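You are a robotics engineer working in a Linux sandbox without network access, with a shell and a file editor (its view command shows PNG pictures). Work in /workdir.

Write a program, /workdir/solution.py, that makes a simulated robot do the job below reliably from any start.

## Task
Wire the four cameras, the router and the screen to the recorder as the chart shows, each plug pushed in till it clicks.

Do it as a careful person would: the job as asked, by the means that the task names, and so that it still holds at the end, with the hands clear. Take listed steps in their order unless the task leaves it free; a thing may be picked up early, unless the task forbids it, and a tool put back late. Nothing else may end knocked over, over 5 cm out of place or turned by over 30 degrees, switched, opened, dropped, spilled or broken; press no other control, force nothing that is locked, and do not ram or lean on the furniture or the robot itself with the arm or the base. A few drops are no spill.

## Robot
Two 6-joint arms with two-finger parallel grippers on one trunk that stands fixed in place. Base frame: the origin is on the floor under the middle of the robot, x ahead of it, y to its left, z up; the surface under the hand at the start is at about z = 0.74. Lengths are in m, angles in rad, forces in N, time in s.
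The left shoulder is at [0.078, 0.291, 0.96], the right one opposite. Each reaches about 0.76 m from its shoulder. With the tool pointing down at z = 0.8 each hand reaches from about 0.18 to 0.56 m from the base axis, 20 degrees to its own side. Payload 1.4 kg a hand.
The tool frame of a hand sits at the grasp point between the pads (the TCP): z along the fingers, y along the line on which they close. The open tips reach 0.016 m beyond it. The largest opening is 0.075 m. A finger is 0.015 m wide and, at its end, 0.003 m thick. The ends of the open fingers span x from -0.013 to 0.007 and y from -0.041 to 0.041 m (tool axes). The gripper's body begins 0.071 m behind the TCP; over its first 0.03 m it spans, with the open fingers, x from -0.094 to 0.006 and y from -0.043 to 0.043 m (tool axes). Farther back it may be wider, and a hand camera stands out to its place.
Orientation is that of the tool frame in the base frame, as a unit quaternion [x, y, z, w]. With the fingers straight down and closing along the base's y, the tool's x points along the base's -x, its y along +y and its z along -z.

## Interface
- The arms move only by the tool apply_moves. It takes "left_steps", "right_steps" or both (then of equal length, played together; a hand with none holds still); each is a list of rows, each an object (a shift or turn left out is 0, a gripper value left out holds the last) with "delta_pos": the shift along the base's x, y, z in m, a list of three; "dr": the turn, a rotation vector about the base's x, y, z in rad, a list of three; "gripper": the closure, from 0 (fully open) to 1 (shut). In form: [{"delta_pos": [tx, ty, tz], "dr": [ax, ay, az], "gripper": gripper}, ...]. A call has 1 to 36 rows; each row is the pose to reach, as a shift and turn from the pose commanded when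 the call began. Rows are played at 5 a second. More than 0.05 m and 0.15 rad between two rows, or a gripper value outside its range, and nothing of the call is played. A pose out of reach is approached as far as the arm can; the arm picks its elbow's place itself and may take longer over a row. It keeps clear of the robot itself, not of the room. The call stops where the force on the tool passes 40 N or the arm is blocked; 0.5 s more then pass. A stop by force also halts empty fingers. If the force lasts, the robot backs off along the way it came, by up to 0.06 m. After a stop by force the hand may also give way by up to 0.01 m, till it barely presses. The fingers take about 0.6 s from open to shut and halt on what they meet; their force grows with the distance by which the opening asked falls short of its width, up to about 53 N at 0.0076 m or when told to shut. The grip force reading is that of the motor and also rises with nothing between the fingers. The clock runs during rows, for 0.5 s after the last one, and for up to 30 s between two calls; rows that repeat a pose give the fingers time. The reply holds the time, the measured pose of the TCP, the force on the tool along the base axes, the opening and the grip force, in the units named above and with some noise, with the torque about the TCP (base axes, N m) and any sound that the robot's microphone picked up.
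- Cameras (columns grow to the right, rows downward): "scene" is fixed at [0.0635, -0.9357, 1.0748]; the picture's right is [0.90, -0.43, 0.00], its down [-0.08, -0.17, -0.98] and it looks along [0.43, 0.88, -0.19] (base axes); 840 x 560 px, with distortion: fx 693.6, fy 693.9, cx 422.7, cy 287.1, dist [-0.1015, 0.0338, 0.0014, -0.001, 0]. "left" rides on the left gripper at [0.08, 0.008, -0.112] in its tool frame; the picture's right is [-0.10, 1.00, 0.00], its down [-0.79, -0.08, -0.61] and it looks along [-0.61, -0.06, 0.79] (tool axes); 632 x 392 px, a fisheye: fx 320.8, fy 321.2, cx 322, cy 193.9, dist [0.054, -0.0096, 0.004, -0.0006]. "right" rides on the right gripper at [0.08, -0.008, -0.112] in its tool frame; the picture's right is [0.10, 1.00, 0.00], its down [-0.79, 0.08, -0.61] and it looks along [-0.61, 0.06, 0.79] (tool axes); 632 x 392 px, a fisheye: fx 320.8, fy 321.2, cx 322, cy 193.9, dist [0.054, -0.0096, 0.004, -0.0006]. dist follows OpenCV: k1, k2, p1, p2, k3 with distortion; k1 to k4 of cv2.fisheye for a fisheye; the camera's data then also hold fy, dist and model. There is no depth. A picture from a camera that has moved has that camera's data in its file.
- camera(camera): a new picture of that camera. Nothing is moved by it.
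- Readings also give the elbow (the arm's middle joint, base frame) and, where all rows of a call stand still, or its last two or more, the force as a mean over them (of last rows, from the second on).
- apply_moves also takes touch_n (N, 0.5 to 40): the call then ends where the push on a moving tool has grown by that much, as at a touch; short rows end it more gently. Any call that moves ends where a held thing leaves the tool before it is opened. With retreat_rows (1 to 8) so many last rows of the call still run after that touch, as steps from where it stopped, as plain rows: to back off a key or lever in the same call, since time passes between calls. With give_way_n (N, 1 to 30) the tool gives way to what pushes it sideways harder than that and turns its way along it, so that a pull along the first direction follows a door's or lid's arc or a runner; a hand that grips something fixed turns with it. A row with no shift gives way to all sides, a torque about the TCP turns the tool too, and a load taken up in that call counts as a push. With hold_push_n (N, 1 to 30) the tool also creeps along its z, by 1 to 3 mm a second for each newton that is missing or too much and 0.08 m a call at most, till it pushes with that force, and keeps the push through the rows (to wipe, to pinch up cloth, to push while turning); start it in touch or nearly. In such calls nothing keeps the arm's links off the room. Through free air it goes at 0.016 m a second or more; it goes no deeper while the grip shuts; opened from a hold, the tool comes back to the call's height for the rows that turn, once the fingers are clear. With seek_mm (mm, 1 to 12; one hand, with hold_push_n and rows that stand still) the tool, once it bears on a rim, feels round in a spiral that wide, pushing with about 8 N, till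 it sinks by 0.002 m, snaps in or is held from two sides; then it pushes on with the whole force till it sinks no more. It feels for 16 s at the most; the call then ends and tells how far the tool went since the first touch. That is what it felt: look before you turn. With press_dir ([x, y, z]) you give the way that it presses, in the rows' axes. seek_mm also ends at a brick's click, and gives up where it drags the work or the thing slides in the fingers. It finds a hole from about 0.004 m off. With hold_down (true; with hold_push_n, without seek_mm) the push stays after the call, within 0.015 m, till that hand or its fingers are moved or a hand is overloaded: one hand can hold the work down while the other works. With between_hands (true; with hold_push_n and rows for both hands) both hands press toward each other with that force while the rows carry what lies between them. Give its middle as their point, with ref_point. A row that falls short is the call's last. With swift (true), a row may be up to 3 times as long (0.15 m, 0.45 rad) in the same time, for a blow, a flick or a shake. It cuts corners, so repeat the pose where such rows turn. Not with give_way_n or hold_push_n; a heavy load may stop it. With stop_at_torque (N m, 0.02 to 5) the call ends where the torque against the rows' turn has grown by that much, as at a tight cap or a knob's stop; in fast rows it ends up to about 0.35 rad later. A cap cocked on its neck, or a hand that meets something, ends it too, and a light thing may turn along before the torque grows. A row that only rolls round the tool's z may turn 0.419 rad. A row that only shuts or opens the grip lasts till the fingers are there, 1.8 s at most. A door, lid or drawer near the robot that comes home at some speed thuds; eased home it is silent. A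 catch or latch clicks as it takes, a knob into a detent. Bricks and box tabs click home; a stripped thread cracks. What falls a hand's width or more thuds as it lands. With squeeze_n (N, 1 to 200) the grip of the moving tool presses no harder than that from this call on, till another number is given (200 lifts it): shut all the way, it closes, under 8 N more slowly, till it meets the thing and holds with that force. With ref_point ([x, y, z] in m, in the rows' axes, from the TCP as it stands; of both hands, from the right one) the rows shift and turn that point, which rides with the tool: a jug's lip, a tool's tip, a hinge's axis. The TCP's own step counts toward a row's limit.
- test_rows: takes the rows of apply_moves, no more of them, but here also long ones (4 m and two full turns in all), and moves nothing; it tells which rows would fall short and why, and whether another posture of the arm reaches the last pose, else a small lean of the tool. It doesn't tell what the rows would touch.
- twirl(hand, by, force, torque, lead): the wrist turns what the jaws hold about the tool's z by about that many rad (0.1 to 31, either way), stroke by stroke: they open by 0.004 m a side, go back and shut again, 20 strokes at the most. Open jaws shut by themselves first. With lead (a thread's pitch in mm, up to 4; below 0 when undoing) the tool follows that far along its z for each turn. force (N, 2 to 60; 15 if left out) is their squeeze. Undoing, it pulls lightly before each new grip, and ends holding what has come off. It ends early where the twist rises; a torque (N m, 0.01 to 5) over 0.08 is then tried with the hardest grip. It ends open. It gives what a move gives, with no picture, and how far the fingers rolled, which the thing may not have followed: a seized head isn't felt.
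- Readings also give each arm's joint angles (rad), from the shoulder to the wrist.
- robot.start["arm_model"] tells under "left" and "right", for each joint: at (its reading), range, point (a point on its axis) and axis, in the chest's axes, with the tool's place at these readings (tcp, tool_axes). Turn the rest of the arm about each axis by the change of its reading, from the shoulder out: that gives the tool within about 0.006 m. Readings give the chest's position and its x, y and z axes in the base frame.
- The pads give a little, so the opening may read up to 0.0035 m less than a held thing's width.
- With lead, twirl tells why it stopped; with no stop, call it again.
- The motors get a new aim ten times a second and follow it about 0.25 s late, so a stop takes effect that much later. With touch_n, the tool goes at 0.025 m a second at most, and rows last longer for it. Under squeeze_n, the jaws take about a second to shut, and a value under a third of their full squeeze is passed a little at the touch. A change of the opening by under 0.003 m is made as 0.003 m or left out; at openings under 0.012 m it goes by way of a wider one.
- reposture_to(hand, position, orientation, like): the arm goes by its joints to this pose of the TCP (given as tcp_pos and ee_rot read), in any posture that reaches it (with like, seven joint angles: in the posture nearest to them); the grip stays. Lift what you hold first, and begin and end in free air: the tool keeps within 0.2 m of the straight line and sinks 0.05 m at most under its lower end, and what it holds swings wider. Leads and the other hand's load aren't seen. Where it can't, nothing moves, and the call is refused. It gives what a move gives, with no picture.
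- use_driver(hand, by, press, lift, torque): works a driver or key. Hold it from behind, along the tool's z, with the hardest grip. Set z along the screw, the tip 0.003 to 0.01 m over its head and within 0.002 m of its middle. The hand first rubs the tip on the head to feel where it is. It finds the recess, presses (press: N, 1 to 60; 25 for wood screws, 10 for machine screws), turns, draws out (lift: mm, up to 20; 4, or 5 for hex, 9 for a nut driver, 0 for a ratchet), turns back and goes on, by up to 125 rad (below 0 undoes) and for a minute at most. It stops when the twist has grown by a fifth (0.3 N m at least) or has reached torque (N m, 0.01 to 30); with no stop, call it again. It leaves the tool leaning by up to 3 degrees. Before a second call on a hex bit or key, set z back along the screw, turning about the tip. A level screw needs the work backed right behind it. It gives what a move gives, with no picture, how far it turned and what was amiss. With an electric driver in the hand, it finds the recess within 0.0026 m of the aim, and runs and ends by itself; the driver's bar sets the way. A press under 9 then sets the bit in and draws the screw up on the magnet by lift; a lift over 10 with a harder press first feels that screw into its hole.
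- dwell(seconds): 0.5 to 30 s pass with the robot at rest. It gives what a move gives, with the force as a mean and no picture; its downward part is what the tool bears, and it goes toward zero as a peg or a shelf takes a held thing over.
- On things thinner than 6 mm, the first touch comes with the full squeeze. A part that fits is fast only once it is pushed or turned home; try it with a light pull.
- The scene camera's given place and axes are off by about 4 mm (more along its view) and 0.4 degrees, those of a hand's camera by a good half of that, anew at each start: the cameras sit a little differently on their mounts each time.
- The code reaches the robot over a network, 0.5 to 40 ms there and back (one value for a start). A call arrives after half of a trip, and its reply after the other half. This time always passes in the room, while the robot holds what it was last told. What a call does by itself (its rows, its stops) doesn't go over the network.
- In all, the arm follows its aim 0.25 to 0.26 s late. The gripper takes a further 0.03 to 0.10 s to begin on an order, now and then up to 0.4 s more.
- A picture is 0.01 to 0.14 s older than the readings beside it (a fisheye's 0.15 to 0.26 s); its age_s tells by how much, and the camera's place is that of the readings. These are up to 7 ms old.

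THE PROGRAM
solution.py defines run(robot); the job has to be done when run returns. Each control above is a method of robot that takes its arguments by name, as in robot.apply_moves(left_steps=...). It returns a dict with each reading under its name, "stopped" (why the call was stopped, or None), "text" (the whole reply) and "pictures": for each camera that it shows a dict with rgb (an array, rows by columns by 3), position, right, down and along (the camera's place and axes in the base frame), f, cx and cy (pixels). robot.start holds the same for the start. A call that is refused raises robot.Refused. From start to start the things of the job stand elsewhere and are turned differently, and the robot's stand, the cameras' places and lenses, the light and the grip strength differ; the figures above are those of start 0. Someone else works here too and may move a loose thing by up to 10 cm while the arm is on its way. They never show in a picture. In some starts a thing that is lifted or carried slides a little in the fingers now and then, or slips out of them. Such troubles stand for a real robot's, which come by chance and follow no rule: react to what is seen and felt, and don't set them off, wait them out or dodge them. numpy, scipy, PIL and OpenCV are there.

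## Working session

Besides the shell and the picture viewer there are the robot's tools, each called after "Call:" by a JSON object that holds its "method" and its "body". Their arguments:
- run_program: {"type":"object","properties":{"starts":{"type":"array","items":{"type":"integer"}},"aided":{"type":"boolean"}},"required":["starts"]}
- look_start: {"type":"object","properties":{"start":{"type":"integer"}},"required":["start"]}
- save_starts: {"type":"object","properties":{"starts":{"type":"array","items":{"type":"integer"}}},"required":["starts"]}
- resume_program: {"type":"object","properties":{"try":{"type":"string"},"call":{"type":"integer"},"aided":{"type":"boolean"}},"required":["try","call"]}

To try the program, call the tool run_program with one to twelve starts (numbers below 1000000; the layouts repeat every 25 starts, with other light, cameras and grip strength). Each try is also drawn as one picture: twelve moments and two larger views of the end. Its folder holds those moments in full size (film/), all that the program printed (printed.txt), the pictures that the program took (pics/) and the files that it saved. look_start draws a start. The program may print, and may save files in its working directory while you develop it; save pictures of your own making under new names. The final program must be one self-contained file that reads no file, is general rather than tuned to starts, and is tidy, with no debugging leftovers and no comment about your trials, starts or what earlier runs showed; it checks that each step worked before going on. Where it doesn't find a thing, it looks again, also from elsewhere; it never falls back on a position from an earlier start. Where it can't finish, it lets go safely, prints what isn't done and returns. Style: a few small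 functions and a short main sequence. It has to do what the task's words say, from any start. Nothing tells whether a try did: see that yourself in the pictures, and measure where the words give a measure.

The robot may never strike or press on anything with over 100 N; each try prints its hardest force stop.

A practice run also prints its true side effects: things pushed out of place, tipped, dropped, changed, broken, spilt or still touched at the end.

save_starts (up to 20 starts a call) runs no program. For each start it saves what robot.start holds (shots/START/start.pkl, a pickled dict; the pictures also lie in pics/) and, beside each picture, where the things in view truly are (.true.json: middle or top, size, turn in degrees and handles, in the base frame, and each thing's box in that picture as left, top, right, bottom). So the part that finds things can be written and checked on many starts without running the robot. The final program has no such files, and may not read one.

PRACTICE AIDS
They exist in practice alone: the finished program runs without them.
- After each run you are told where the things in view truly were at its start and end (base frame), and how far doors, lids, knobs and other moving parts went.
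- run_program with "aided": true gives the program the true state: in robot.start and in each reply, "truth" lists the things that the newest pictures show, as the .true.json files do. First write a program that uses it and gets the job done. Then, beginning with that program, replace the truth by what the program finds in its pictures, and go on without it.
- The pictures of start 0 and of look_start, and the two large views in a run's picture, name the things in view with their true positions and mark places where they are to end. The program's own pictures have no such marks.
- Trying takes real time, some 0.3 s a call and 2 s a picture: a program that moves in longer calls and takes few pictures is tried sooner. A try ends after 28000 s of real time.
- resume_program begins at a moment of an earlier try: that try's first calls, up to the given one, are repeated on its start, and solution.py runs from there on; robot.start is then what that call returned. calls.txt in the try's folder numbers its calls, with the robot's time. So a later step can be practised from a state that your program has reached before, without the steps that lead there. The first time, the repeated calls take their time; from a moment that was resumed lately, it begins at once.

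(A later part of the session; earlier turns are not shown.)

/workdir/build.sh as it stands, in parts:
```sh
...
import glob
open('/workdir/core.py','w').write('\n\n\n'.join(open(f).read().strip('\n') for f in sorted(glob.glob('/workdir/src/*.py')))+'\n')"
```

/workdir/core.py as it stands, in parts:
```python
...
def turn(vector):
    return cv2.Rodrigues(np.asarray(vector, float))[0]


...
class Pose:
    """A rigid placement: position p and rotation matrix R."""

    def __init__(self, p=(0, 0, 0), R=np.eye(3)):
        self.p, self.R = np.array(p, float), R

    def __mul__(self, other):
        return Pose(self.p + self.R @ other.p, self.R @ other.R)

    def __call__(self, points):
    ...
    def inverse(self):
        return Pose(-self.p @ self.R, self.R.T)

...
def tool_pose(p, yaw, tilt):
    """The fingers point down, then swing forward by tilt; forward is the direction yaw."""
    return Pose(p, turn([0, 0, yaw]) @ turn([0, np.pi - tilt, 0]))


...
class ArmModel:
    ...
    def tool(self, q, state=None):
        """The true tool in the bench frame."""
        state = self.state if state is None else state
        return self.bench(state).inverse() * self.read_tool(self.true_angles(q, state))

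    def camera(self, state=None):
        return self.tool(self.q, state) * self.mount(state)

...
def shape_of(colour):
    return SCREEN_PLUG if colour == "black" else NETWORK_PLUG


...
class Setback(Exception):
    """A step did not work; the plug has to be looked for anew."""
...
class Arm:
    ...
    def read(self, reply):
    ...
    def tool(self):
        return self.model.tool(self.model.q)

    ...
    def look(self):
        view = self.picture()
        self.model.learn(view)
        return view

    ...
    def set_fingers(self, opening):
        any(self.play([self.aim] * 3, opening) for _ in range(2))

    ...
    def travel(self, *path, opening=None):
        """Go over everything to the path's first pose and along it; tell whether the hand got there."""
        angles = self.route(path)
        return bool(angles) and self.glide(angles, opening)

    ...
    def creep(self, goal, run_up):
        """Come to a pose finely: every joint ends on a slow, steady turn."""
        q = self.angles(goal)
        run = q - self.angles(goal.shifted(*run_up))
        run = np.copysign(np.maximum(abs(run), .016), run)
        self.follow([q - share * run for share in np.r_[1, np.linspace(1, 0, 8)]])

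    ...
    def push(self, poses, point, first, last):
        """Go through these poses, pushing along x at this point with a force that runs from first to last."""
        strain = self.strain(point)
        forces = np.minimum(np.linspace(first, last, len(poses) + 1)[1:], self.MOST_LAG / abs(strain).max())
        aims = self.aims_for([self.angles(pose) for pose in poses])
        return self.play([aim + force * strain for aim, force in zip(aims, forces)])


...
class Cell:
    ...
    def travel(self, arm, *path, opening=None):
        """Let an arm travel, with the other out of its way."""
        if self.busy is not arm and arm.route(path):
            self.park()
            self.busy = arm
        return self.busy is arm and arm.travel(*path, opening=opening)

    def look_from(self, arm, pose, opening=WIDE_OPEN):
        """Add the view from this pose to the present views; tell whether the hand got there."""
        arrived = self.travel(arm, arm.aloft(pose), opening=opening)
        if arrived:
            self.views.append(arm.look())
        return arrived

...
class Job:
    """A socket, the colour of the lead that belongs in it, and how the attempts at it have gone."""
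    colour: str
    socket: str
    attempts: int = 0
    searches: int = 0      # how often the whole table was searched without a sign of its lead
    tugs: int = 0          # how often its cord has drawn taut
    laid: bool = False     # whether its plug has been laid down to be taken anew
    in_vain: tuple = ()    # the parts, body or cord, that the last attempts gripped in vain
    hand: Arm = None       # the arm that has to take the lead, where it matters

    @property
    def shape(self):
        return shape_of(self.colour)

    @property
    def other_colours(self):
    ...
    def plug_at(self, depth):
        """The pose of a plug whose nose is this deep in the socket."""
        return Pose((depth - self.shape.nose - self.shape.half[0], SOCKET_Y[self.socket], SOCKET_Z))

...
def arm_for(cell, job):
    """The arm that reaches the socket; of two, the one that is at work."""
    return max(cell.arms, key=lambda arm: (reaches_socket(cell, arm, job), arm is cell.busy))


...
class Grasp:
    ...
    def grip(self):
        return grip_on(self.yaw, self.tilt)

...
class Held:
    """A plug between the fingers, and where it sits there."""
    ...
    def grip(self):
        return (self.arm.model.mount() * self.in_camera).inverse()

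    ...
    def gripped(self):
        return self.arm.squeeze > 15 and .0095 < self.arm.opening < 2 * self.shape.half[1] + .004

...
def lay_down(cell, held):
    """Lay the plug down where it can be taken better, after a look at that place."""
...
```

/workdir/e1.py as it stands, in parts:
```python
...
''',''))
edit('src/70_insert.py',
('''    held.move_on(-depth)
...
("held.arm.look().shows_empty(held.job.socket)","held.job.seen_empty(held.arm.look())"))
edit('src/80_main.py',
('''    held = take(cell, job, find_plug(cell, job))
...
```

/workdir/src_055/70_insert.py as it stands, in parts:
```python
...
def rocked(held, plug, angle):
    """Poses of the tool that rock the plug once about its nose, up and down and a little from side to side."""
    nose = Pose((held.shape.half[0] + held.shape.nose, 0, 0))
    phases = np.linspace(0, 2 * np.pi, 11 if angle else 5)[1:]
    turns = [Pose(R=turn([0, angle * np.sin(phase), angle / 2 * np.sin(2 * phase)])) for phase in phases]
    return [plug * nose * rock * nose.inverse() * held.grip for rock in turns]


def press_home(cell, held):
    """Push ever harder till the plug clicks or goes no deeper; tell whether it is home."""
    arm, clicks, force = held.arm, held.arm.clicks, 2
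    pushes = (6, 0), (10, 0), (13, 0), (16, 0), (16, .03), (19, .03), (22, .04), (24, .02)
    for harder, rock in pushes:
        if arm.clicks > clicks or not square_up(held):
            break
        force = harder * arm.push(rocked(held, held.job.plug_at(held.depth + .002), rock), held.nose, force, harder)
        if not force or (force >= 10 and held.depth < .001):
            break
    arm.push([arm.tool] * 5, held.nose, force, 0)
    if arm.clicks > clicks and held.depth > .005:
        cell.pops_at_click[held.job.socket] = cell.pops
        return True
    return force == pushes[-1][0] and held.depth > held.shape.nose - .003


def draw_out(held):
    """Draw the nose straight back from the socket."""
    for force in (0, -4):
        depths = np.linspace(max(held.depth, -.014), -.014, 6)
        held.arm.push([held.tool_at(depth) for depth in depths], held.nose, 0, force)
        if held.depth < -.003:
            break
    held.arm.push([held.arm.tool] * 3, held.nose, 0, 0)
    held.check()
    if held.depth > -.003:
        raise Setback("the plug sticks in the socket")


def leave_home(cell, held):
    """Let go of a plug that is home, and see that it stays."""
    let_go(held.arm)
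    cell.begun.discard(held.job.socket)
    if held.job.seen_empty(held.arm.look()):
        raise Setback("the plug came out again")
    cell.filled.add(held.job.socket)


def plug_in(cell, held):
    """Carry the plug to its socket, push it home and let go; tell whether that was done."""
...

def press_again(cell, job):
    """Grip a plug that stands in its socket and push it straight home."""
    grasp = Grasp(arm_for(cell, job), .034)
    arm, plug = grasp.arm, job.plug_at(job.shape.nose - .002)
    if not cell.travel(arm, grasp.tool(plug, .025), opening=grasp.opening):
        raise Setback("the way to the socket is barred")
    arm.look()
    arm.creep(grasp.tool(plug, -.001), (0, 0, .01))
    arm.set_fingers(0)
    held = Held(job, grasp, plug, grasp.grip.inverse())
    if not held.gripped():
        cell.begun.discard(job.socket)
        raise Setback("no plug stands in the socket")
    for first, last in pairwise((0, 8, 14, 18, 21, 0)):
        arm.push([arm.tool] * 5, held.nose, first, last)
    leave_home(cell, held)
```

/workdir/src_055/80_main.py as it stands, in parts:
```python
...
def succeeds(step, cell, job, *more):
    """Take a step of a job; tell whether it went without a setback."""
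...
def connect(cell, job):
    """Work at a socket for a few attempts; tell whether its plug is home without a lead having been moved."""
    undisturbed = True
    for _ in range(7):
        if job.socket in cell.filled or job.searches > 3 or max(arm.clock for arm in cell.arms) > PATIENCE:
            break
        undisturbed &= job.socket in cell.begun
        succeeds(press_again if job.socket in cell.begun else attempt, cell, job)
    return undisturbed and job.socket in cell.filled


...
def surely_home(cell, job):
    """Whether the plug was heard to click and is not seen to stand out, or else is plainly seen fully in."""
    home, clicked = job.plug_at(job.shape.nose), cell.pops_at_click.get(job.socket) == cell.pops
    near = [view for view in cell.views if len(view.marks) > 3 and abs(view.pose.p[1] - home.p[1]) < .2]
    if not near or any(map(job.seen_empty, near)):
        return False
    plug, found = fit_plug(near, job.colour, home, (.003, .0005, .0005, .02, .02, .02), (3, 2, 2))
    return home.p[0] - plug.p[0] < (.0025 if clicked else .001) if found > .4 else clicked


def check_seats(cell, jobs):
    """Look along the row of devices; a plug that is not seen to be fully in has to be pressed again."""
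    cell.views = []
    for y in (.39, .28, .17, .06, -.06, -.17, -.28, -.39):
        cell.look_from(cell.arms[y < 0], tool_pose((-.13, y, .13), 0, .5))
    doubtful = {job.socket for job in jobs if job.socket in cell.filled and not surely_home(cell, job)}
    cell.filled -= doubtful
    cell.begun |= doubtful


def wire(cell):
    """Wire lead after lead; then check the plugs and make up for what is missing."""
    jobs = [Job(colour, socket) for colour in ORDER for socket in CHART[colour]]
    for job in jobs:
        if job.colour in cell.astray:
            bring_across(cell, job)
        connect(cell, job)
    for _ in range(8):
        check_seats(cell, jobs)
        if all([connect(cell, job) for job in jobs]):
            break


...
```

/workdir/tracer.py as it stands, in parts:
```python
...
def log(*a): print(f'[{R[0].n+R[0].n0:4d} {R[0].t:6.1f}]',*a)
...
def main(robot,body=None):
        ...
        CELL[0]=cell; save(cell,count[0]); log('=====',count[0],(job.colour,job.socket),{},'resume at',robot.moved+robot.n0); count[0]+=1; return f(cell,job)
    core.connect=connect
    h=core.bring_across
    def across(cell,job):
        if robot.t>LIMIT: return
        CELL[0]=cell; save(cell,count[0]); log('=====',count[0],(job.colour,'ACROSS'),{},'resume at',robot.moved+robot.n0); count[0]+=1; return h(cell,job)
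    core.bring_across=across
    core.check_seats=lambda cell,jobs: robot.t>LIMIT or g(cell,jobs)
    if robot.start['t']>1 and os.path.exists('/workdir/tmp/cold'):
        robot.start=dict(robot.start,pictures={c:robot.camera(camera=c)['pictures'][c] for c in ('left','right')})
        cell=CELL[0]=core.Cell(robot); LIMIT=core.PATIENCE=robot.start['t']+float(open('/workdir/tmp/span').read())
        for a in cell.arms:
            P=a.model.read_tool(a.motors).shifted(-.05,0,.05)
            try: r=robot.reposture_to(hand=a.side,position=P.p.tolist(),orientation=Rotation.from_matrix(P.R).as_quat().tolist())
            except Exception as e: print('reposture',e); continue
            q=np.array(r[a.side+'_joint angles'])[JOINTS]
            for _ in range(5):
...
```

```bash
cd /workdir && python3 - <<'EOF'
import json
for n in (420,422,424,426,427,429,431,433,462,464,466,468,470):
    try: p=json.load(open(f'runs/055_start253/pics/{n}_left.json')); print(n,p['position'],p['along'])
    except Exception as e: pass
def sub(path,old,new):
    s=open(path).read(); assert s.count(old)==1,(path,old); open(path,'w').write(s.replace(old,new))
import glob
s=open('src/70_insert.py').read()
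old=s[s.index('def press_again'):]
tail=old[old.index('    leave_home(cell, held)')+len('    leave_home(cell, held)'):]
new='''def take_in_socket(cell, job):
    """Shut the fingers on a plug that stands in its socket."""
    grasp = Grasp(arm_for(cell, job), .034)
    arm, plug = grasp.arm, job.plug_at(job.shape.nose - .002)
    if not cell.travel(arm, grasp.tool(plug, .025), opening=grasp.opening):
        raise Setback("the way to the socket is barred")
    arm.look()
    arm.creep(grasp.tool(plug, -.001), (0, 0, .01))
    arm.set_fingers(0)
    held = Held(job, grasp, plug, grasp.grip.inverse())
    if not held.gripped():
        cell.begun.discard(job.socket)
        raise Setback("no plug stands in the socket")
    return held


def work_at(held, forces, rock, done):
    """Push or pull a plug in its socket with these forces in turn, rocking it by this angle, till that is done."""
    arm = held.arm
    for first, last in pairwise((0, *forces)):
        arm.push(rocked(held, arm.tool * held.grip.inverse(), rock), held.nose, first, last)
        if done():
            break
    arm.push([arm.tool] * 5, held.nose, max(last, 0), 0)


def press_again(cell, job):
    """Push a plug that stands in its socket home: straight at first, then rocking it, and else by plugging it anew."""
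    held = take_in_socket(cell, job)
    clicks, stage = held.arm.clicks, job.presses % 3
    job.presses += 1
    if stage < 2:
        work_at(held, (8, 14, 18, 21), .07 * stage, lambda: held.arm.clicks > clicks)
        cell.pops_at_press[job.socket] = cell.pops
        leave_home(cell, held)
        return
    work_at(held, (-5, -10, -15, -20, -24), .07, lambda: held.depth < -.006)
    draw_out(held)
    cell.begun.discard(job.socket)
    if not plug_in(cell, held):
        lay_down(cell, held)'''+tail
sub('src/70_insert.py',old,new)
for f in glob.glob('src/*.py'):
    s=open(f).read()
    s=s.replace('pops_at_click','pops_at_press')
    s=s.replace('''    tugs: int = 0          # how often its cord has drawn taut
''','''    tugs: int = 0          # how often its cord has drawn taut
    presses: int = 0       # how often its plug has been gripped again in the socket
''')
    open(f,'w').write(s)
sub('src/80_main.py','''    """Work at a socket for a few attempts; tell whether its plug is home without a lead having been moved."""
    undisturbed = True
''','''    """Work at a socket for a few attempts."""
''')
sub('src/80_main.py','''        undisturbed &= job.socket in cell.begun
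''','')
sub('src/80_main.py','''    return undisturbed and job.socket in cell.filled
''','')
sub('src/80_main.py','''"""Whether the plug was heard to click and is not seen to stand out, or else is plainly seen fully in."""
    home, clicked =''','''"""Whether the plug was pressed home and is not seen to stand out, or else is plainly seen fully in."""
    home, pressed =''')
sub('src/80_main.py','(.0025 if clicked else .001) if found > .4 else clicked','(.0025 if pressed else .001) if found > .4 else pressed')
sub('src/80_main.py','''    for _ in range(8):
        check_seats(cell, jobs)
        if all([connect(cell, job) for job in jobs]):
            break
''','''    check_seats(cell, jobs)
    for _ in range(8):
        if len(cell.filled) == len(jobs):
            break
        for job in jobs:
            connect(cell, job)
        check_seats(cell, jobs)
''')
open('tmp/cold','w').write('''cell.filled|={'ROUTER','NET','MONITOR','SCREEN','PORCH','3','GATE'}
job=Job('blue','1'); job.presses=1; cell.begun.add('1')
def truth(tag):
    r=cell.arms[1].robot.camera(camera='right'); log(tag,[t for t in r.get('truth',[]) if 'blue plug' in str(t)] if isinstance(r.get('truth'),list) else str(r.get('truth'))[:1500])
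for k in range(2):
    core.succeeds(core.press_again,cell,job)
    cell.views=[]
    for y in (.06,-.06): cell.look_from(cell.arms[1], tool_pose((-.13, y, .13), 0, .5))
    truth('truth'); ok=core.surely_home(cell,job); log('home?',ok,cell.filled,cell.begun)
    if ok: break
''')
EOF
sh build.sh; python3 -c "import core"; python3 -m pyflakes core.py 2>/dev/null; diff solution.py core.py | head -130; cp solution.py tmp/solution_055.py; cp stub.py solution.py; sed -n '/^def carry/,/^def /p' core.py
```

```text
420 [0.3792, 0.0951, 0.8188] [0.9896, -0.078, -0.1209]
422 [0.3732, 0.1003, 0.8222] [0.9943, -0.0529, -0.093]
424 [0.374, 0.1018, 0.8225] [0.9932, -0.063, -0.0975]
427 [0.3836, 0.1034, 0.8237] [0.9907, -0.0696, -0.1165]
429 [0.3855, 0.1019, 0.8227] [0.9931, -0.0557, -0.1031]
431 [0.3893, 0.1028, 0.8238] [0.9932, -0.0569, -0.1018]
433 [0.3904, 0.1029, 0.8241] [0.9935, -0.0546, -0.1005]
462 [0.3634, -0.1339, 0.8275] [0.9902, -0.0696, -0.1216]
464 [0.3851, -0.1283, 0.8201] [0.9893, -0.0688, -0.1291]
466 [0.3776, -0.1224, 0.8252] [0.9895, -0.0749, -0.1239]
468 [0.3926, -0.1179, 0.8298] [0.9884, -0.0694, -0.1355]
470 [0.3791, -0.1178, 0.8174] [0.9945, -0.0826, -0.0639]
1060c1060
<         self.pops_at_click = {}
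---
>         self.pops_at_press = {}
1141a1142
>     presses: int = 0       # how often its plug has been gripped again in the socket
1893c1894
<         cell.pops_at_click[held.job.socket] = cell.pops
---
>         cell.pops_at_press[held.job.socket] = cell.pops
1940,1941c1941,1942
< def press_again(cell, job):
<     """Grip a plug that stands in its socket and push it straight home."""
---
> def take_in_socket(cell, job):
>     """Shut the fingers on a plug that stands in its socket."""
1953,1955c1954,1981
<     for first, last in pairwise((0, 8, 14, 18, 21, 0)):
<         arm.push([arm.tool] * 5, held.nose, first, last)
<     leave_home(cell, held)
---
>     return held
> 
> 
> def work_at(held, forces, rock, done):
>     """Push or pull a plug in its socket with these forces in turn, rocking it by this angle, till that is done."""
>     arm = held.arm
>     for first, last in pairwise((0, *forces)):
>         arm.push(rocked(held, arm.tool * held.grip.inverse(), rock), held.nose, first, last)
>         if done():
>             break
>     arm.push([arm.tool] * 5, held.nose, max(last, 0), 0)
> 
> 
> def press_again(cell, job):
>     """Push a plug that stands in its socket home: straight at first, then rocking it, and else by plugging it anew."""
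>     held = take_in_socket(cell, job)
>     clicks, stage = held.arm.clicks, job.presses % 3
>     job.presses += 1
>     if stage < 2:
>         work_at(held, (8, 14, 18, 21), .07 * stage, lambda: held.arm.clicks > clicks)
>         cell.pops_at_press[job.socket] = cell.pops
>         leave_home(cell, held)
>         return
>     work_at(held, (-5, -10, -15, -20, -24), .07, lambda: held.depth < -.006)
>     draw_out(held)
>     cell.begun.discard(job.socket)
>     if not plug_in(cell, held):
>         lay_down(cell, held)
2008,2009c2034
<     """Work at a socket for a few attempts; tell whether its plug is home without a lead having been moved."""
<     undisturbed = True
---
>     """Work at a socket for a few attempts."""
2013d2037
<         undisturbed &= job.socket in cell.begun
2015d2038
<     return undisturbed and job.socket in cell.filled
2029,2030c2052,2053
<     """Whether the plug was heard to click and is not seen to stand out, or else is plainly seen fully in."""
<     home, clicked = job.plug_at(job.shape.nose), cell.pops_at_click.get(job.socket) == cell.pops
---
>     """Whether the plug was pressed home and is not seen to stand out, or else is plainly seen fully in."""
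>     home, pressed = job.plug_at(job.shape.nose), cell.pops_at_press.get(job.socket) == cell.pops
2035c2058
<     return home.p[0] - plug.p[0] < (.0025 if clicked else .001) if found > .4 else clicked
---
>     return home.p[0] - plug.p[0] < (.0025 if pressed else .001) if found > .4 else pressed
2054a2078
>     check_seats(cell, jobs)
2056,2057c2080
<         check_seats(cell, jobs)
<         if all([connect(cell, job) for job in jobs]):
---
>         if len(cell.filled) == len(jobs):
2058a2082,2084
>         for job in jobs:
>             connect(cell, job)
>         check_seats(cell, jobs)
def carry(cell, held, *path, leg=3):
    """Travel with a plug in short legs, and back again if a cord draws taut; tell whether it got there."""
    arm = held.arm
    angles = arm.route(path) or []
    for first in range(0, len(angles) - 1, leg):
        if not arm.glide(angles[first:first + leg + 1], free=first + leg + 1 >= len(angles)):
            raise Setback("the hand is caught")
        if held.taut():
            cell.travel(arm, held.retreat)
            raise Setback("a cord holds the plug back")
    return bool(angles)


def elbow_room(cell, job, spots, more=()):
```

Call:
{"method": "resume_program", "body": {"try": "055_start253", "call": 461, "aided": true}}

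```text
start 253: the program ran to its end; ended at 792 s after 81 calls; force stops 1, the hardest at 40 N; side effects: none; picture: runs/056_start253/film.png
truly, at the start (base frame, m): blue lead middle [0.34, 0.044, 0.743]; blue plug middle [0.285, -0.097, 0.746], turned 166.0 degrees; blue plug middle [0.324, -0.106, 0.746], turned 166.0 degrees; yellow lead middle [0.404, -0.393, 0.743]; yellow plug middle [0.384, -0.244, 0.746], turned 0.0 degrees; yellow plug middle [0.424, -0.244, 0.746], turned 0.0 degrees; green lead middle [0.305, -0.455, 0.743]; green plug middle [0.296, -0.305, 0.746], turned -4.0 degrees; green plug middle [0.336, -0.308, 0.746], turned -4.0 degrees; red lead middle [0.408, 0.02, 0.744]; red plug middle [0.369, -0.125, 0.746], turned 173.0 degrees; red plug middle [0.409, -0.132, 0.746], turned 174.0 degrees; white lead middle [0.457, 0.052, 0.744]; white plug middle [0.484, -0.094, 0.746], turned -165.0 degrees; white plug middle [0.514, -0.089, 0.746], turned -165.0 degrees; black lead middle [0.5, -0.463, 0.743]
truly, at the end (base frame, m): blue lead middle [0.4, -0.007, 0.761]; blue plug middle [0.536, -0.121, 0.785], turned -90.0 degrees; blue plug middle [0.536, 0.099, 0.785], turned -89.0 degrees; yellow lead middle [0.405, -0.394, 0.743]; yellow plug middle [0.384, -0.244, 0.746], turned -2.0 degrees; yellow plug middle [0.425, -0.247, 0.746], turned 8.0 degrees; green lead middle [0.43, -0.391, 0.765]; green plug middle [0.536, -0.213, 0.785], turned -90.0 degrees; green plug middle [0.536, -0.575, 0.785], turned -91.0 degrees; red lead middle [0.368, 0.023, 0.745]; red plug middle [0.384, -0.123, 0.746], turned -167.0 degrees; red plug middle [0.406, -0.124, 0.747], turned -165.0 degrees; white lead middle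 [0.392, -0.017, 0.759]; white plug middle [0.536, -0.075, 0.785], turned -91.0 degrees; white plug middle [0.536, 0.012, 0.785], turned -90.0 degrees; black lead middle [0.39, -0.347, 0.758]
```

```bash
cd /workdir && cp tmp/solution_055.py solution.py; grep -v "spot " runs/056_start253/out.txt | cut -c1-420
```

```text
[  15  694.2] devices left True [  -1.5   -0.8    5.7   46.8   -3.9   13.3  535.8 -191.7  741.5]
[  24  710.8] devices right True [ -10.8    2.9   14.9  -22.5  -20.   -42.8  549.8 -193.3  736.7]
[  24  710.8] astray {'yellow', 'red'}
[  24  710.8] leads {'blue': '-250,0', 'yellow': '-145,-56', 'green': '-250,0', 'red': '-143,67', 'white': '-250,0', 'black': '-250,0'}
[  24  710.8] lag [array([ -8., -10.,  20.,  -4., -11., -15.]), array([-11.,  -6.,  -8.,  11.,  -6., -17.])]
[  28  722.4] shut 0.0152 56.2 pad [-0.  0. -0.] tilt 0.76 tipz 31.5
[  28  722.4] setback the arm does not reach
blue lead to 1: the arm does not reach
[  30  725.5]    off [ -0.  16. -46.  13.   1.   0.] [-1.7, 1.9, -1.1] tcp [-26.3  62.9  85.4]
[  30  725.5] let go 15.1 [-26.3  62.9  85.4]
[  36  735.6] truth [{'name': 'blue plug', 'centre': [0.529, -0.119, 0.784], 'size': [0.016, 0.013, 0.053], 'yaw': -96.0, 'tilt': 92, 'foot_top_z': [0.776, 0.792]}, {'name': 'blue plug', 'centre': [0.536, 0.1, 0.785], 'size': [0.016, 0.013, 0.053], 'yaw': -89.0, 'tilt': 90, 'foot_top_z': [0.778, 0.792]}]
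[  36  735.6] seat blue [-17.1  71.   44.4] 0.48 2
[  36  735.6] home? False {'ROUTER', 'SCREEN', 'NET', '3', 'MONITOR', 'PORCH', 'GATE'} {'1'}
[  40  742.5] shut 0.015 55.6 pad [-0. -0.  0.] tilt 0.76 tipz 38.2
[  41  745.1]    push -5 nose [-19.4  67.3  25.3] ang [-1.7  6.3  1.6] [-4.2, -1.5, 1.6]
[  42  746.6]    push 0 nose [-19.2  67.4  25.5] ang [ 0. -0. -0.] [-3.6, -1.5, 1.3]
[  43  748.3]    push 0 nose [-16.   66.7  46.3] ang [-0.2  0.2 -0.5] [3.3, 1.0, -2.5]
[  44  749.4]    push 0 nose [-16.5  66.4  45.6] ang [-0.   0.1 -0. ] [2.6, 1.4, -2.2]
[  44  749.4] drawn None [-16.5  -2.6   0.6]
[  51  757.3] measure 0.68 [-1.2  1.6 -2.3] [-0.1 -3.8  0.1] pad [ 1.4 -1.6  2. ] tilt 0.69
[  57  765.4] felt -6.4
[  59  767.9]    slip [-0.1 -0.  -0.3] marks 9 nose [-4.3 66.6 45.3]
[  61  770.5]    slip [-0.1 -0.  -0.3] marks 10 nose [-4.6 68.7 45.1]
[  62  773.6] enter True (0, 0.001) [2.6 1.2 1.1] [-4.7, 1.3, 0.0]
[  63  773.6]    slip [-0. -0. -0.] marks 8 nose [ 3.3 69.2 45.3]
[  64  775.1]    push 6 nose [ 4.  69.4 44.9] ang [ 0.1  0.4 -0.1] [-5.0, 1.9, -2.1]
[  65  775.1]    slip [-0. -0. -0.] marks 8 nose [ 4.5 69.1 45.2]
[  66  776.6]    push 10 nose [ 6.3 69.  45. ] ang [-0.1 -0.1 -0.1] [-12.6, -1.1, 1.6]
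[  67  776.6]    slip [-0. -0. -0.] marks 8 nose [ 7.  69.2 45. ]
[  68  778.0]    push 13 nose [ 7.4 68.5 44.8] ang [-0.3  0.   0.1] [-23.2, -5.0, 3.6]
[  69  778.0]    slip [-0. -0. -0.] marks 9 nose [ 7.9 69.3 45. ]
[  70  779.5]    push 16 nose [ 8.5 68.7 45.3] ang [-0.1  0.  -0. ] [-20.4, -2.8, -0.3]
[  71  779.5]    slip [-0. -0. -0.] marks 9 nose [ 8.9 69.3 45. ]
   [#72 t=782.1] {'heard': 'snap'}
[  72  782.1]    push 16 nose [12.2 69.5 44.6] ang [ 0.1 -0.7 -0.1] [-20.6, -2.2, 0.1]
[  73  783.8]    push 0 nose [14.3 70.2 43.1] ang [-0.1  0.3  0.1] [-1.8, -0.4, 1.2]
[  73  783.8] press True [14.3  1.2 -1.9]
[  75  787.0] let go 14.9 [-14.3  67.3  89.2]
[  76  787.0] PLUGGED 1
[  76  787.0] REPRESSED 1 True
[  81  791.4] truth [{'name': 'blue plug', 'centre': [0.536, -0.121, 0.785], 'size': [0.016, 0.013, 0.053], 'yaw': -90.0, 'tilt': 90, 'foot_top_z': [0.778, 0.792]}, {'name': 'blue plug', 'centre': [0.536, 0.099, 0.785], 'size': [0.016, 0.013, 0.053], 'yaw': -89.0, 'tilt': 90, 'foot_top_z': [0.778, 0.792]}]
[  81  791.4] seat blue [-14.3  69.5  44.8] 0.85 2
[  81  791.4] home? True {'ROUTER', '1', 'SCREEN', 'NET', '3', 'MONITOR', 'PORCH', 'GATE'} set()
[  81  791.4] END real 162 cpu 13 missing {'4', 'YARD', '2', 'JETTY'}
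```

```bash
cd /workdir && python3 - <<'EOF'
def sub(path,old,new):
    s=open(path).read(); assert s.count(old)==1,(path,old); open(path,'w').write(s.replace(old,new))
p='src/70_insert.py'; s=open(p).read()
old=s[s.index('def work_at'):]
old=old[:old.index('        lay_down(cell, held)')+len('        lay_down(cell, held)')]
sub(p,old,'''def press_again(cell, job):
    """Push a plug that stands in its socket straight home."""
    held = take_in_socket(cell, job)
    for first, last in pairwise((0, 8, 14, 18, 21, 0)):
        held.arm.push([held.arm.tool] * 5, held.nose, first, last)
    cell.pops_at_press[job.socket] = job.pops_at_repress = cell.pops
    leave_home(cell, held)


def plug_anew(cell, job):
    """Draw out a plug that could not be pressed home, and plug it in again."""
    job.pops_at_repress = None
    held = take_in_socket(cell, job)
    draw_out(held, (0, 4, 7, 10))
    cell.begun.discard(job.socket)
    if not plug_in(cell, held):
        lay_down(cell, held)''')
sub(p,'''def draw_out(held):
    """Draw the nose straight back from the socket."""
    for force in (0, -4):''','''def draw_out(held, pulls=(0, 4)):
    """Draw the nose straight back from the socket, with these forces in turn."""
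    for pull in pulls:''')
sub(p,'''held.nose, 0, force)
        if held.depth < -.003:''','''held.nose, 0, -pull)
        if held.depth < -.003:''')
sub(p,'''    held = Held(job, grasp, plug, grasp.grip.inverse())
    if not held.gripped():
        cell.begun''','''    held = Held(job, grasp, job.plug_at(-.03), grasp.grip.inverse())
    if not held.gripped():
        cell.begun''')
import glob
for f in glob.glob('src/*.py'):
    s=open(f).read()
    s=s.replace('''    presses: int = 0       # how often its plug has been gripped again in the socket
''','''    pressed: bool = False  # whether its plug has been gripped again in the socket and pressed
''')
    s=s.replace('''    cell.pops_at_press[job.socket] = job.pops_at_repress = cell.pops
''','''    cell.pops_at_press[job.socket], job.pressed = cell.pops, True
''').replace("    job.pops_at_repress = None\n","    job.pressed = False\n")
    open(f,'w').write(s)
sub('src/80_main.py','''        succeeds(press_again if job.socket in cell.begun else attempt, cell, job)
''','''        stubborn = job.pressed and cell.pops_at_press[job.socket] == cell.pops
        succeeds(attempt if job.socket not in cell.begun else plug_anew if stubborn else press_again, cell, job)
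''')
open('tmp/cold','w').write('''cell.filled|={'ROUTER','NET','MONITOR','SCREEN','PORCH','3','GATE'}
job=Job('blue','1')
def truth(tag):
    r=cell.arms[1].robot.camera(camera='right'); log(tag,[t['centre'] for t in r.get('truth',[]) if 'blue plug' in str(t)])
for k in range(2):
    cell.filled.discard('1'); cell.begun.add('1')
    core.connect(cell,job)
    cell.views=[]
    for y in (.06,-.06): cell.look_from(cell.arms[1], tool_pose((-.13, y, .13), 0, .5))
    truth('truth'); ok=core.surely_home(cell,job); log('home?',ok,cell.filled,cell.begun)
''')
EOF
sh build.sh; python3 -c "import core"; grep -n "taken_from\|\.retreat" core.py; diff tmp/solution_055.py core.py; cp stub.py solution.py
```

```text
1464:    grasp, plug = held.grasp, held.taken_from
1476:    def __init__(self, job, grasp, taken_from, in_tool):
1477:        self.job, self.grasp, self.taken_from = job, grasp, taken_from
1479:        self.retreat = grasp.tool(taken_from, .01)
1556:            cell.travel(arm, held.retreat)
1572:            if abs(s.pose.spot - held.taken_from.spot) > .014]
1575:    cost += 25 * excess(.05, abs(spot - was)) + 4 * abs(spot - was) + .6 * abs(wrap(heading - held.taken_from.heading))
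1593:        cost += 80 * excess(abs(hand - anchor), max(abs(held.retreat.spot - anchor), .22 if grasp.behind else .36))
1647:        arm.travel(held.retreat)
1748:    for plug in sorted(plugs, key=lambda plug: abs(plug.spot - held.taken_from.spot) + 2 * excess(-.19, plug.p[0])):
1060c1060
<         self.pops_at_click = {}
---
>         self.pops_at_press = {}
1141a1142
>     pressed: bool = False  # whether its plug has been gripped again in the socket and pressed
1893c1894
<         cell.pops_at_click[held.job.socket] = cell.pops
---
>         cell.pops_at_press[held.job.socket] = cell.pops
1898,1900c1899,1901
< def draw_out(held):
<     """Draw the nose straight back from the socket."""
<     for force in (0, -4):
---
> def draw_out(held, pulls=(0, 4)):
>     """Draw the nose straight back from the socket, with these forces in turn."""
>     for pull in pulls:
1902c1903
<         held.arm.push([held.tool_at(depth) for depth in depths], held.nose, 0, force)
---
>         held.arm.push([held.tool_at(depth) for depth in depths], held.nose, 0, -pull)
1940,1941c1941,1942
< def press_again(cell, job):
<     """Grip a plug that stands in its socket and push it straight home."""
---
> def take_in_socket(cell, job):
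>     """Shut the fingers on a plug that stands in its socket."""
1949c1950
<     held = Held(job, grasp, plug, grasp.grip.inverse())
---
>     held = Held(job, grasp, job.plug_at(-.03), grasp.grip.inverse())
1952a1954,1959
>     return held
> 
> 
> def press_again(cell, job):
>     """Push a plug that stands in its socket straight home."""
>     held = take_in_socket(cell, job)
1954c1961,1962
<         arm.push([arm.tool] * 5, held.nose, first, last)
---
>         held.arm.push([held.arm.tool] * 5, held.nose, first, last)
>     cell.pops_at_press[job.socket], job.pressed = cell.pops, True
1957a1966,1975
> def plug_anew(cell, job):
>     """Draw out a plug that could not be pressed home, and plug it in again."""
>     job.pressed = False
>     held = take_in_socket(cell, job)
>     draw_out(held, (0, 4, 7, 10))
>     cell.begun.discard(job.socket)
>     if not plug_in(cell, held):
>         lay_down(cell, held)
> 
> 
2008,2009c2026
<     """Work at a socket for a few attempts; tell whether its plug is home without a lead having been moved."""
<     undisturbed = True
---
>     """Work at a socket for a few attempts."""
2013,2015c2030,2031
<         undisturbed &= job.socket in cell.begun
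<         succeeds(press_again if job.socket in cell.begun else attempt, cell, job)
<     return undisturbed and job.socket in cell.filled
---
>         stubborn = job.pressed and cell.pops_at_press[job.socket] == cell.pops
>         succeeds(attempt if job.socket not in cell.begun else plug_anew if stubborn else press_again, cell, job)
2029,2030c2045,2046
<     """Whether the plug was heard to click and is not seen to stand out, or else is plainly seen fully in."""
<     home, clicked = job.plug_at(job.shape.nose), cell.pops_at_click.get(job.socket) == cell.pops
---
>     """Whether the plug was pressed home and is not seen to stand out, or else is plainly seen fully in."""
>     home, pressed = job.plug_at(job.shape.nose), cell.pops_at_press.get(job.socket) == cell.pops
2035c2051
<     return home.p[0] - plug.p[0] < (.0025 if clicked else .001) if found > .4 else clicked
---
>     return home.p[0] - plug.p[0] < (.0025 if pressed else .001) if found > .4 else pressed
2054a2071
>     check_seats(cell, jobs)
2056,2057c2073
<         check_seats(cell, jobs)
<         if all([connect(cell, job) for job in jobs]):
---
>         if len(cell.filled) == len(jobs):
2058a2075,2077
>         for job in jobs:
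>             connect(cell, job)
>         check_seats(cell, jobs)
```

Call:
{"method": "resume_program", "body": {"try": "055_start253", "call": 461, "aided": true}}

```text
start 253: the program ran to its end; ended at 798 s after 87 calls; force stops 0; side effects: none; picture: runs/057_start253/film.png
truly, at the start (base frame, m): blue lead middle [0.34, 0.044, 0.743]; blue plug middle [0.285, -0.097, 0.746], turned 166.0 degrees; blue plug middle [0.324, -0.106, 0.746], turned 166.0 degrees; yellow lead middle [0.404, -0.393, 0.743]; yellow plug middle [0.384, -0.244, 0.746], turned 0.0 degrees; yellow plug middle [0.424, -0.244, 0.746], turned 0.0 degrees; green lead middle [0.305, -0.455, 0.743]; green plug middle [0.296, -0.305, 0.746], turned -4.0 degrees; green plug middle [0.336, -0.308, 0.746], turned -4.0 degrees; red lead middle [0.408, 0.02, 0.744]; red plug middle [0.369, -0.125, 0.746], turned 173.0 degrees; red plug middle [0.409, -0.132, 0.746], turned 174.0 degrees; white lead middle [0.457, 0.052, 0.744]; white plug middle [0.484, -0.094, 0.746], turned -165.0 degrees; white plug middle [0.514, -0.089, 0.746], turned -165.0 degrees; black lead middle [0.5, -0.463, 0.743]
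truly, at the end (base frame, m): blue lead middle [0.399, -0.008, 0.762]; blue plug middle [0.536, -0.121, 0.785], turned -91.0 degrees; blue plug middle [0.536, 0.099, 0.785], turned -89.0 degrees; yellow lead middle [0.405, -0.394, 0.743]; yellow plug middle [0.384, -0.244, 0.746], turned -2.0 degrees; yellow plug middle [0.425, -0.247, 0.746], turned 8.0 degrees; green lead middle [0.43, -0.391, 0.765]; green plug middle [0.536, -0.213, 0.785], turned -90.0 degrees; green plug middle [0.536, -0.575, 0.785], turned -91.0 degrees; red lead middle [0.368, 0.023, 0.745]; red plug middle [0.384, -0.123, 0.746], turned -167.0 degrees; red plug middle [0.406, -0.124, 0.747], turned -165.0 degrees; white lead middle [0.392, -0.017, 0.759]; white plug middle [0.536, -0.075, 0.785], turned -91.0 degrees; white plug middle [0.536, 0.012, 0.785], turned -90.0 degrees; black lead middle [0.39, -0.347, 0.758]
```

```bash
cd /workdir && cp tmp/solution_055.py solution.py; grep -v "spot \|slip" runs/057_start253/out.txt | cut -c1-260
```

```text
[  15  693.7] devices left True [  -1.7   -0.8    5.3   46.    -3.7   10.1  535.9 -192.1  741.7]
[  24  709.4] devices right True [ -11.1    2.7   17.6  -25.9  -20.3  -45.4  549.6 -193.7  736.3]
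[  24  709.4] astray {'red', 'yellow'}
[  24  709.4] leads {'blue': '-250,0', 'yellow': '-145,-56', 'green': '-250,0', 'red': '-165,68', 'white': '-250,0', 'black': '-250,0'}
[  24  709.4] lag [array([ -3.,  -6.,  19.,  -4.,  -1., -12.]), array([-10.,  -6.,  -3.,  15.,  -3., -19.])]
[  24  709.4] ===== 0 ('blue', '1') {} resume at 24
[  28  721.1] shut 0.015 56.0 pad [0. 0. 0.] tilt 0.76 tipz 35.8
[  29  722.6]    push 8 nose [ 8.7 67.  43.4] ang [ 0.3 -0.7  0.4] [-7.4, -0.2, 0.3]
[  30  724.2]    push 14 nose [12.8 68.9 44.4] ang [ 0.2 -0.3  0.5] [-7.1, -6.5, 1.0]
[  31  725.7]    push 18 nose [14.5 70.3 44.6] ang [ 0.1 -0.1  0.2] [-9.0, -11.7, -0.1]
[  32  727.2]    push 21 nose [19.  72.8 45. ] ang [-0.4 -0.3  0.5] [-17.8, -1.8, -2.6]
[  33  728.7]    push 0 nose [15.5 69.4 42.2] ang [-0.3  0.5 -0.3] [6.8, -10.2, -1.0]
[  35  731.8] let go 14.9 [-14.   70.6  92.9]
[  36  731.8] REPRESSED 1 True
[  42  742.1] truth [[0.534, -0.121, 0.784], [0.536, 0.1, 0.785]]
[  42  742.1] seat blue [-14.9  68.8  44.8] 0.89 2
[  42  742.1] home? True {'ROUTER', 'GATE', 'MONITOR', 'SCREEN', 'NET', '1', '3', 'PORCH'} set()
[  42  742.1] ===== 1 ('blue', '1') {} resume at 40
[  46  749.0] shut 0.0152 56.4 pad [-0. -0.  0.] tilt 0.76 tipz 36.0
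[  47  750.7]    push 0 nose [11.4 70.9 43.3] ang [ 1.3 -3.9 -0.1] [21.6, 5.9, -15.5]
[  48  752.4]    push -4 nose [10.3 70.4 42.8] ang [ 2.  -3.7 -0.8] [24.9, 5.0, -9.5]
[  49  754.1]    push -7 nose [-51.5  63.7  20.7] ang [-2.8  7.3  1.4] [2.0, 1.0, -0.3]
[  50  755.3]    push 0 nose [-52.7  63.9  19.8] ang [0.1 0.3 0.1] [1.2, 0.0, -0.4]
trace error draw_out TypeError('_() takes 2 positional arguments but 3 were given')
[  55  760.3] measure 0.58 [0.5 0.5 1. ] [-0.4  1.3  0.7] pad [-0.4 -0.5 -0.8] tilt 0.78
[  61  768.8] felt -2.0
[  68  779.8] enter True (0, 0.001) [2.7 1.9 0.6] [-9.7, -1.9, 3.8]
[  70  781.3]    push 6 nose [ 6.4 69.9 45.2] ang [ 0.2 -0.2  0.1] [-8.0, -1.6, 2.0]
[  72  782.8]    push 10 nose [ 6.5 68.8 44.6] ang [-0.1 -0.1  0.1] [-17.3, -2.6, 2.9]
[  74  784.2]    push 13 nose [ 7.8 69.3 45.6] ang [-0.1 -0.1  0. ] [-16.0, 0.2, 2.3]
[  76  785.6]    push 16 nose [ 7.7 69.6 45.2] ang [-0.1 -0.  -0. ] [-19.7, -1.6, 3.3]
   [#78 t=788.3] {'heard': 'snap'}
[  78  788.3]    push 16 nose [11.4 69.3 44.7] ang [-0.1 -0.7  0.2] [-16.5, -0.6, -3.2]
[  79  789.8]    push 0 nose [14.3 68.6 43.9] ang [ 0.1  0.2 -0.2] [0.9, -0.3, -2.7]
[  79  789.8] press True [14.3 -0.4 -1.1]
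[  81  793.1] let go 15.1 [-19.5  67.8  86. ]
[  82  793.1] PLUGGED 1
[  87  797.8] truth [[0.536, -0.121, 0.785], [0.536, 0.099, 0.785]]
[  87  797.8] seat blue [-14.6  69.5  45. ] 0.84 2
[  87  797.8] home? True {'ROUTER', 'GATE', 'MONITOR', 'SCREEN', 'NET', '1', '3', 'PORCH'} set()
[  87  797.8] END real 189 cpu 11 missing {'YARD', 'JETTY', '2', '4'}
```

```bash
cd /workdir && python3 - <<'EOF'
import glob,re
from collections import Counter
C=Counter()
for f in sorted(glob.glob('runs/*/out.txt')):
    if int(f[5:8])<27: continue
    L=open(f).read().split('\n'); heard=False; ever={}
    for i,l in enumerate(L):
        if "'heard'" in l:
            C[re.search(r"'heard': '([^']*)'",l).group(1)]+=1
            if 'snap' in l or 'click' in l: heard=True
        if '] shut ' in l: 
            if heard: C['stray snap']+=1; print('stray',f,l[:14])
            heard=False
        m=re.search(r'\] (PLUGGED|REPRESSED) (\w+)',l)
        if m:
            k=(m.group(1),'click' if heard else 'silent','had clicked' if ever.get(m.group(2)) else 'never before'); C[k]+=1
            if not heard and not ever.get(m.group(2)): print(f,l[:50])
            ever[m.group(2)]=ever.get(m.group(2)) or heard; heard=False
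for k,v in C.items(): print(k,v)
import core; print(core.shape_of('black').half,core.shape_of('blue').half)
EOF
```

```text
stray runs/027_start63/out.txt [ 209  332.8] 
runs/027_start66/out.txt [ 355  545.3] PLUGGED 4
stray runs/027_start72/out.txt [ 788 1220.6] 
runs/027_start72/out.txt [ 931 1422.2] PLUGGED NET
runs/027_start72/out.txt [1035 1581.7] REPRESSED YARD True
runs/027_start72/out.txt [1103 1690.2] REPRESSED YARD True
stray runs/027_start74/out.txt [ 600  894.0] 
runs/027_start74/out.txt [ 645  965.5] REPRESSED YARD True
runs/028_start85/out.txt [ 172  267.9] PLUGGED MONITOR
runs/030_start110/out.txt [ 219  330.5] PLUGGED 2
runs/030_start116/out.txt [  98  161.3] PLUGGED ROUTER
runs/030_start122/out.txt [  68  117.0] PLUGGED ROUTER
runs/030_start122/out.txt [ 494  730.8] PLUGGED JETTY
runs/030_start122/out.txt [ 607  892.8] REPRESSED ROUTER True
runs/036_start152/out.txt [ 514  750.4] PLUGGED 4
runs/036_start163/out.txt [ 115  174.8] PLUGGED NET
runs/036_start173/out.txt [ 334  483.0] REPRESSED 2 True
runs/037_start188/out.txt [ 711 1068.1] PLUGGED 4
runs/037_start193/out.txt [ 212  319.1] REPRESSED SCREEN True
runs/037_start193/out.txt [ 809 1217.8] REPRESSED SCREEN True
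runs/037_start198/out.txt [ 516  761.8] PLUGGED 2
runs/037_start198/out.txt [ 697 1035.8] REPRESSED 2 True
runs/052_start228/out.txt [ 319  462.2] PLUGGED 3
runs/052_start232/out.txt [ 394  562.9] PLUGGED 1
runs/057_start253/out.txt [  36  731.8] REPRESSED 1 True
snap 799
('PLUGGED', 'click', 'never before') 789
('REPRESSED', 'silent', 'had clicked') 55
stray snap 3
pop 7
('PLUGGED', 'silent', 'never before') 13
thud 7
('PLUGGED', 'click', 'had clicked') 4
('REPRESSED', 'silent', 'never before') 9
('REPRESSED', 'click', 'never before') 3
thud, thud 2
(0.014, 0.01, 0.0065) (0.014, 0.008, 0.0065)
```

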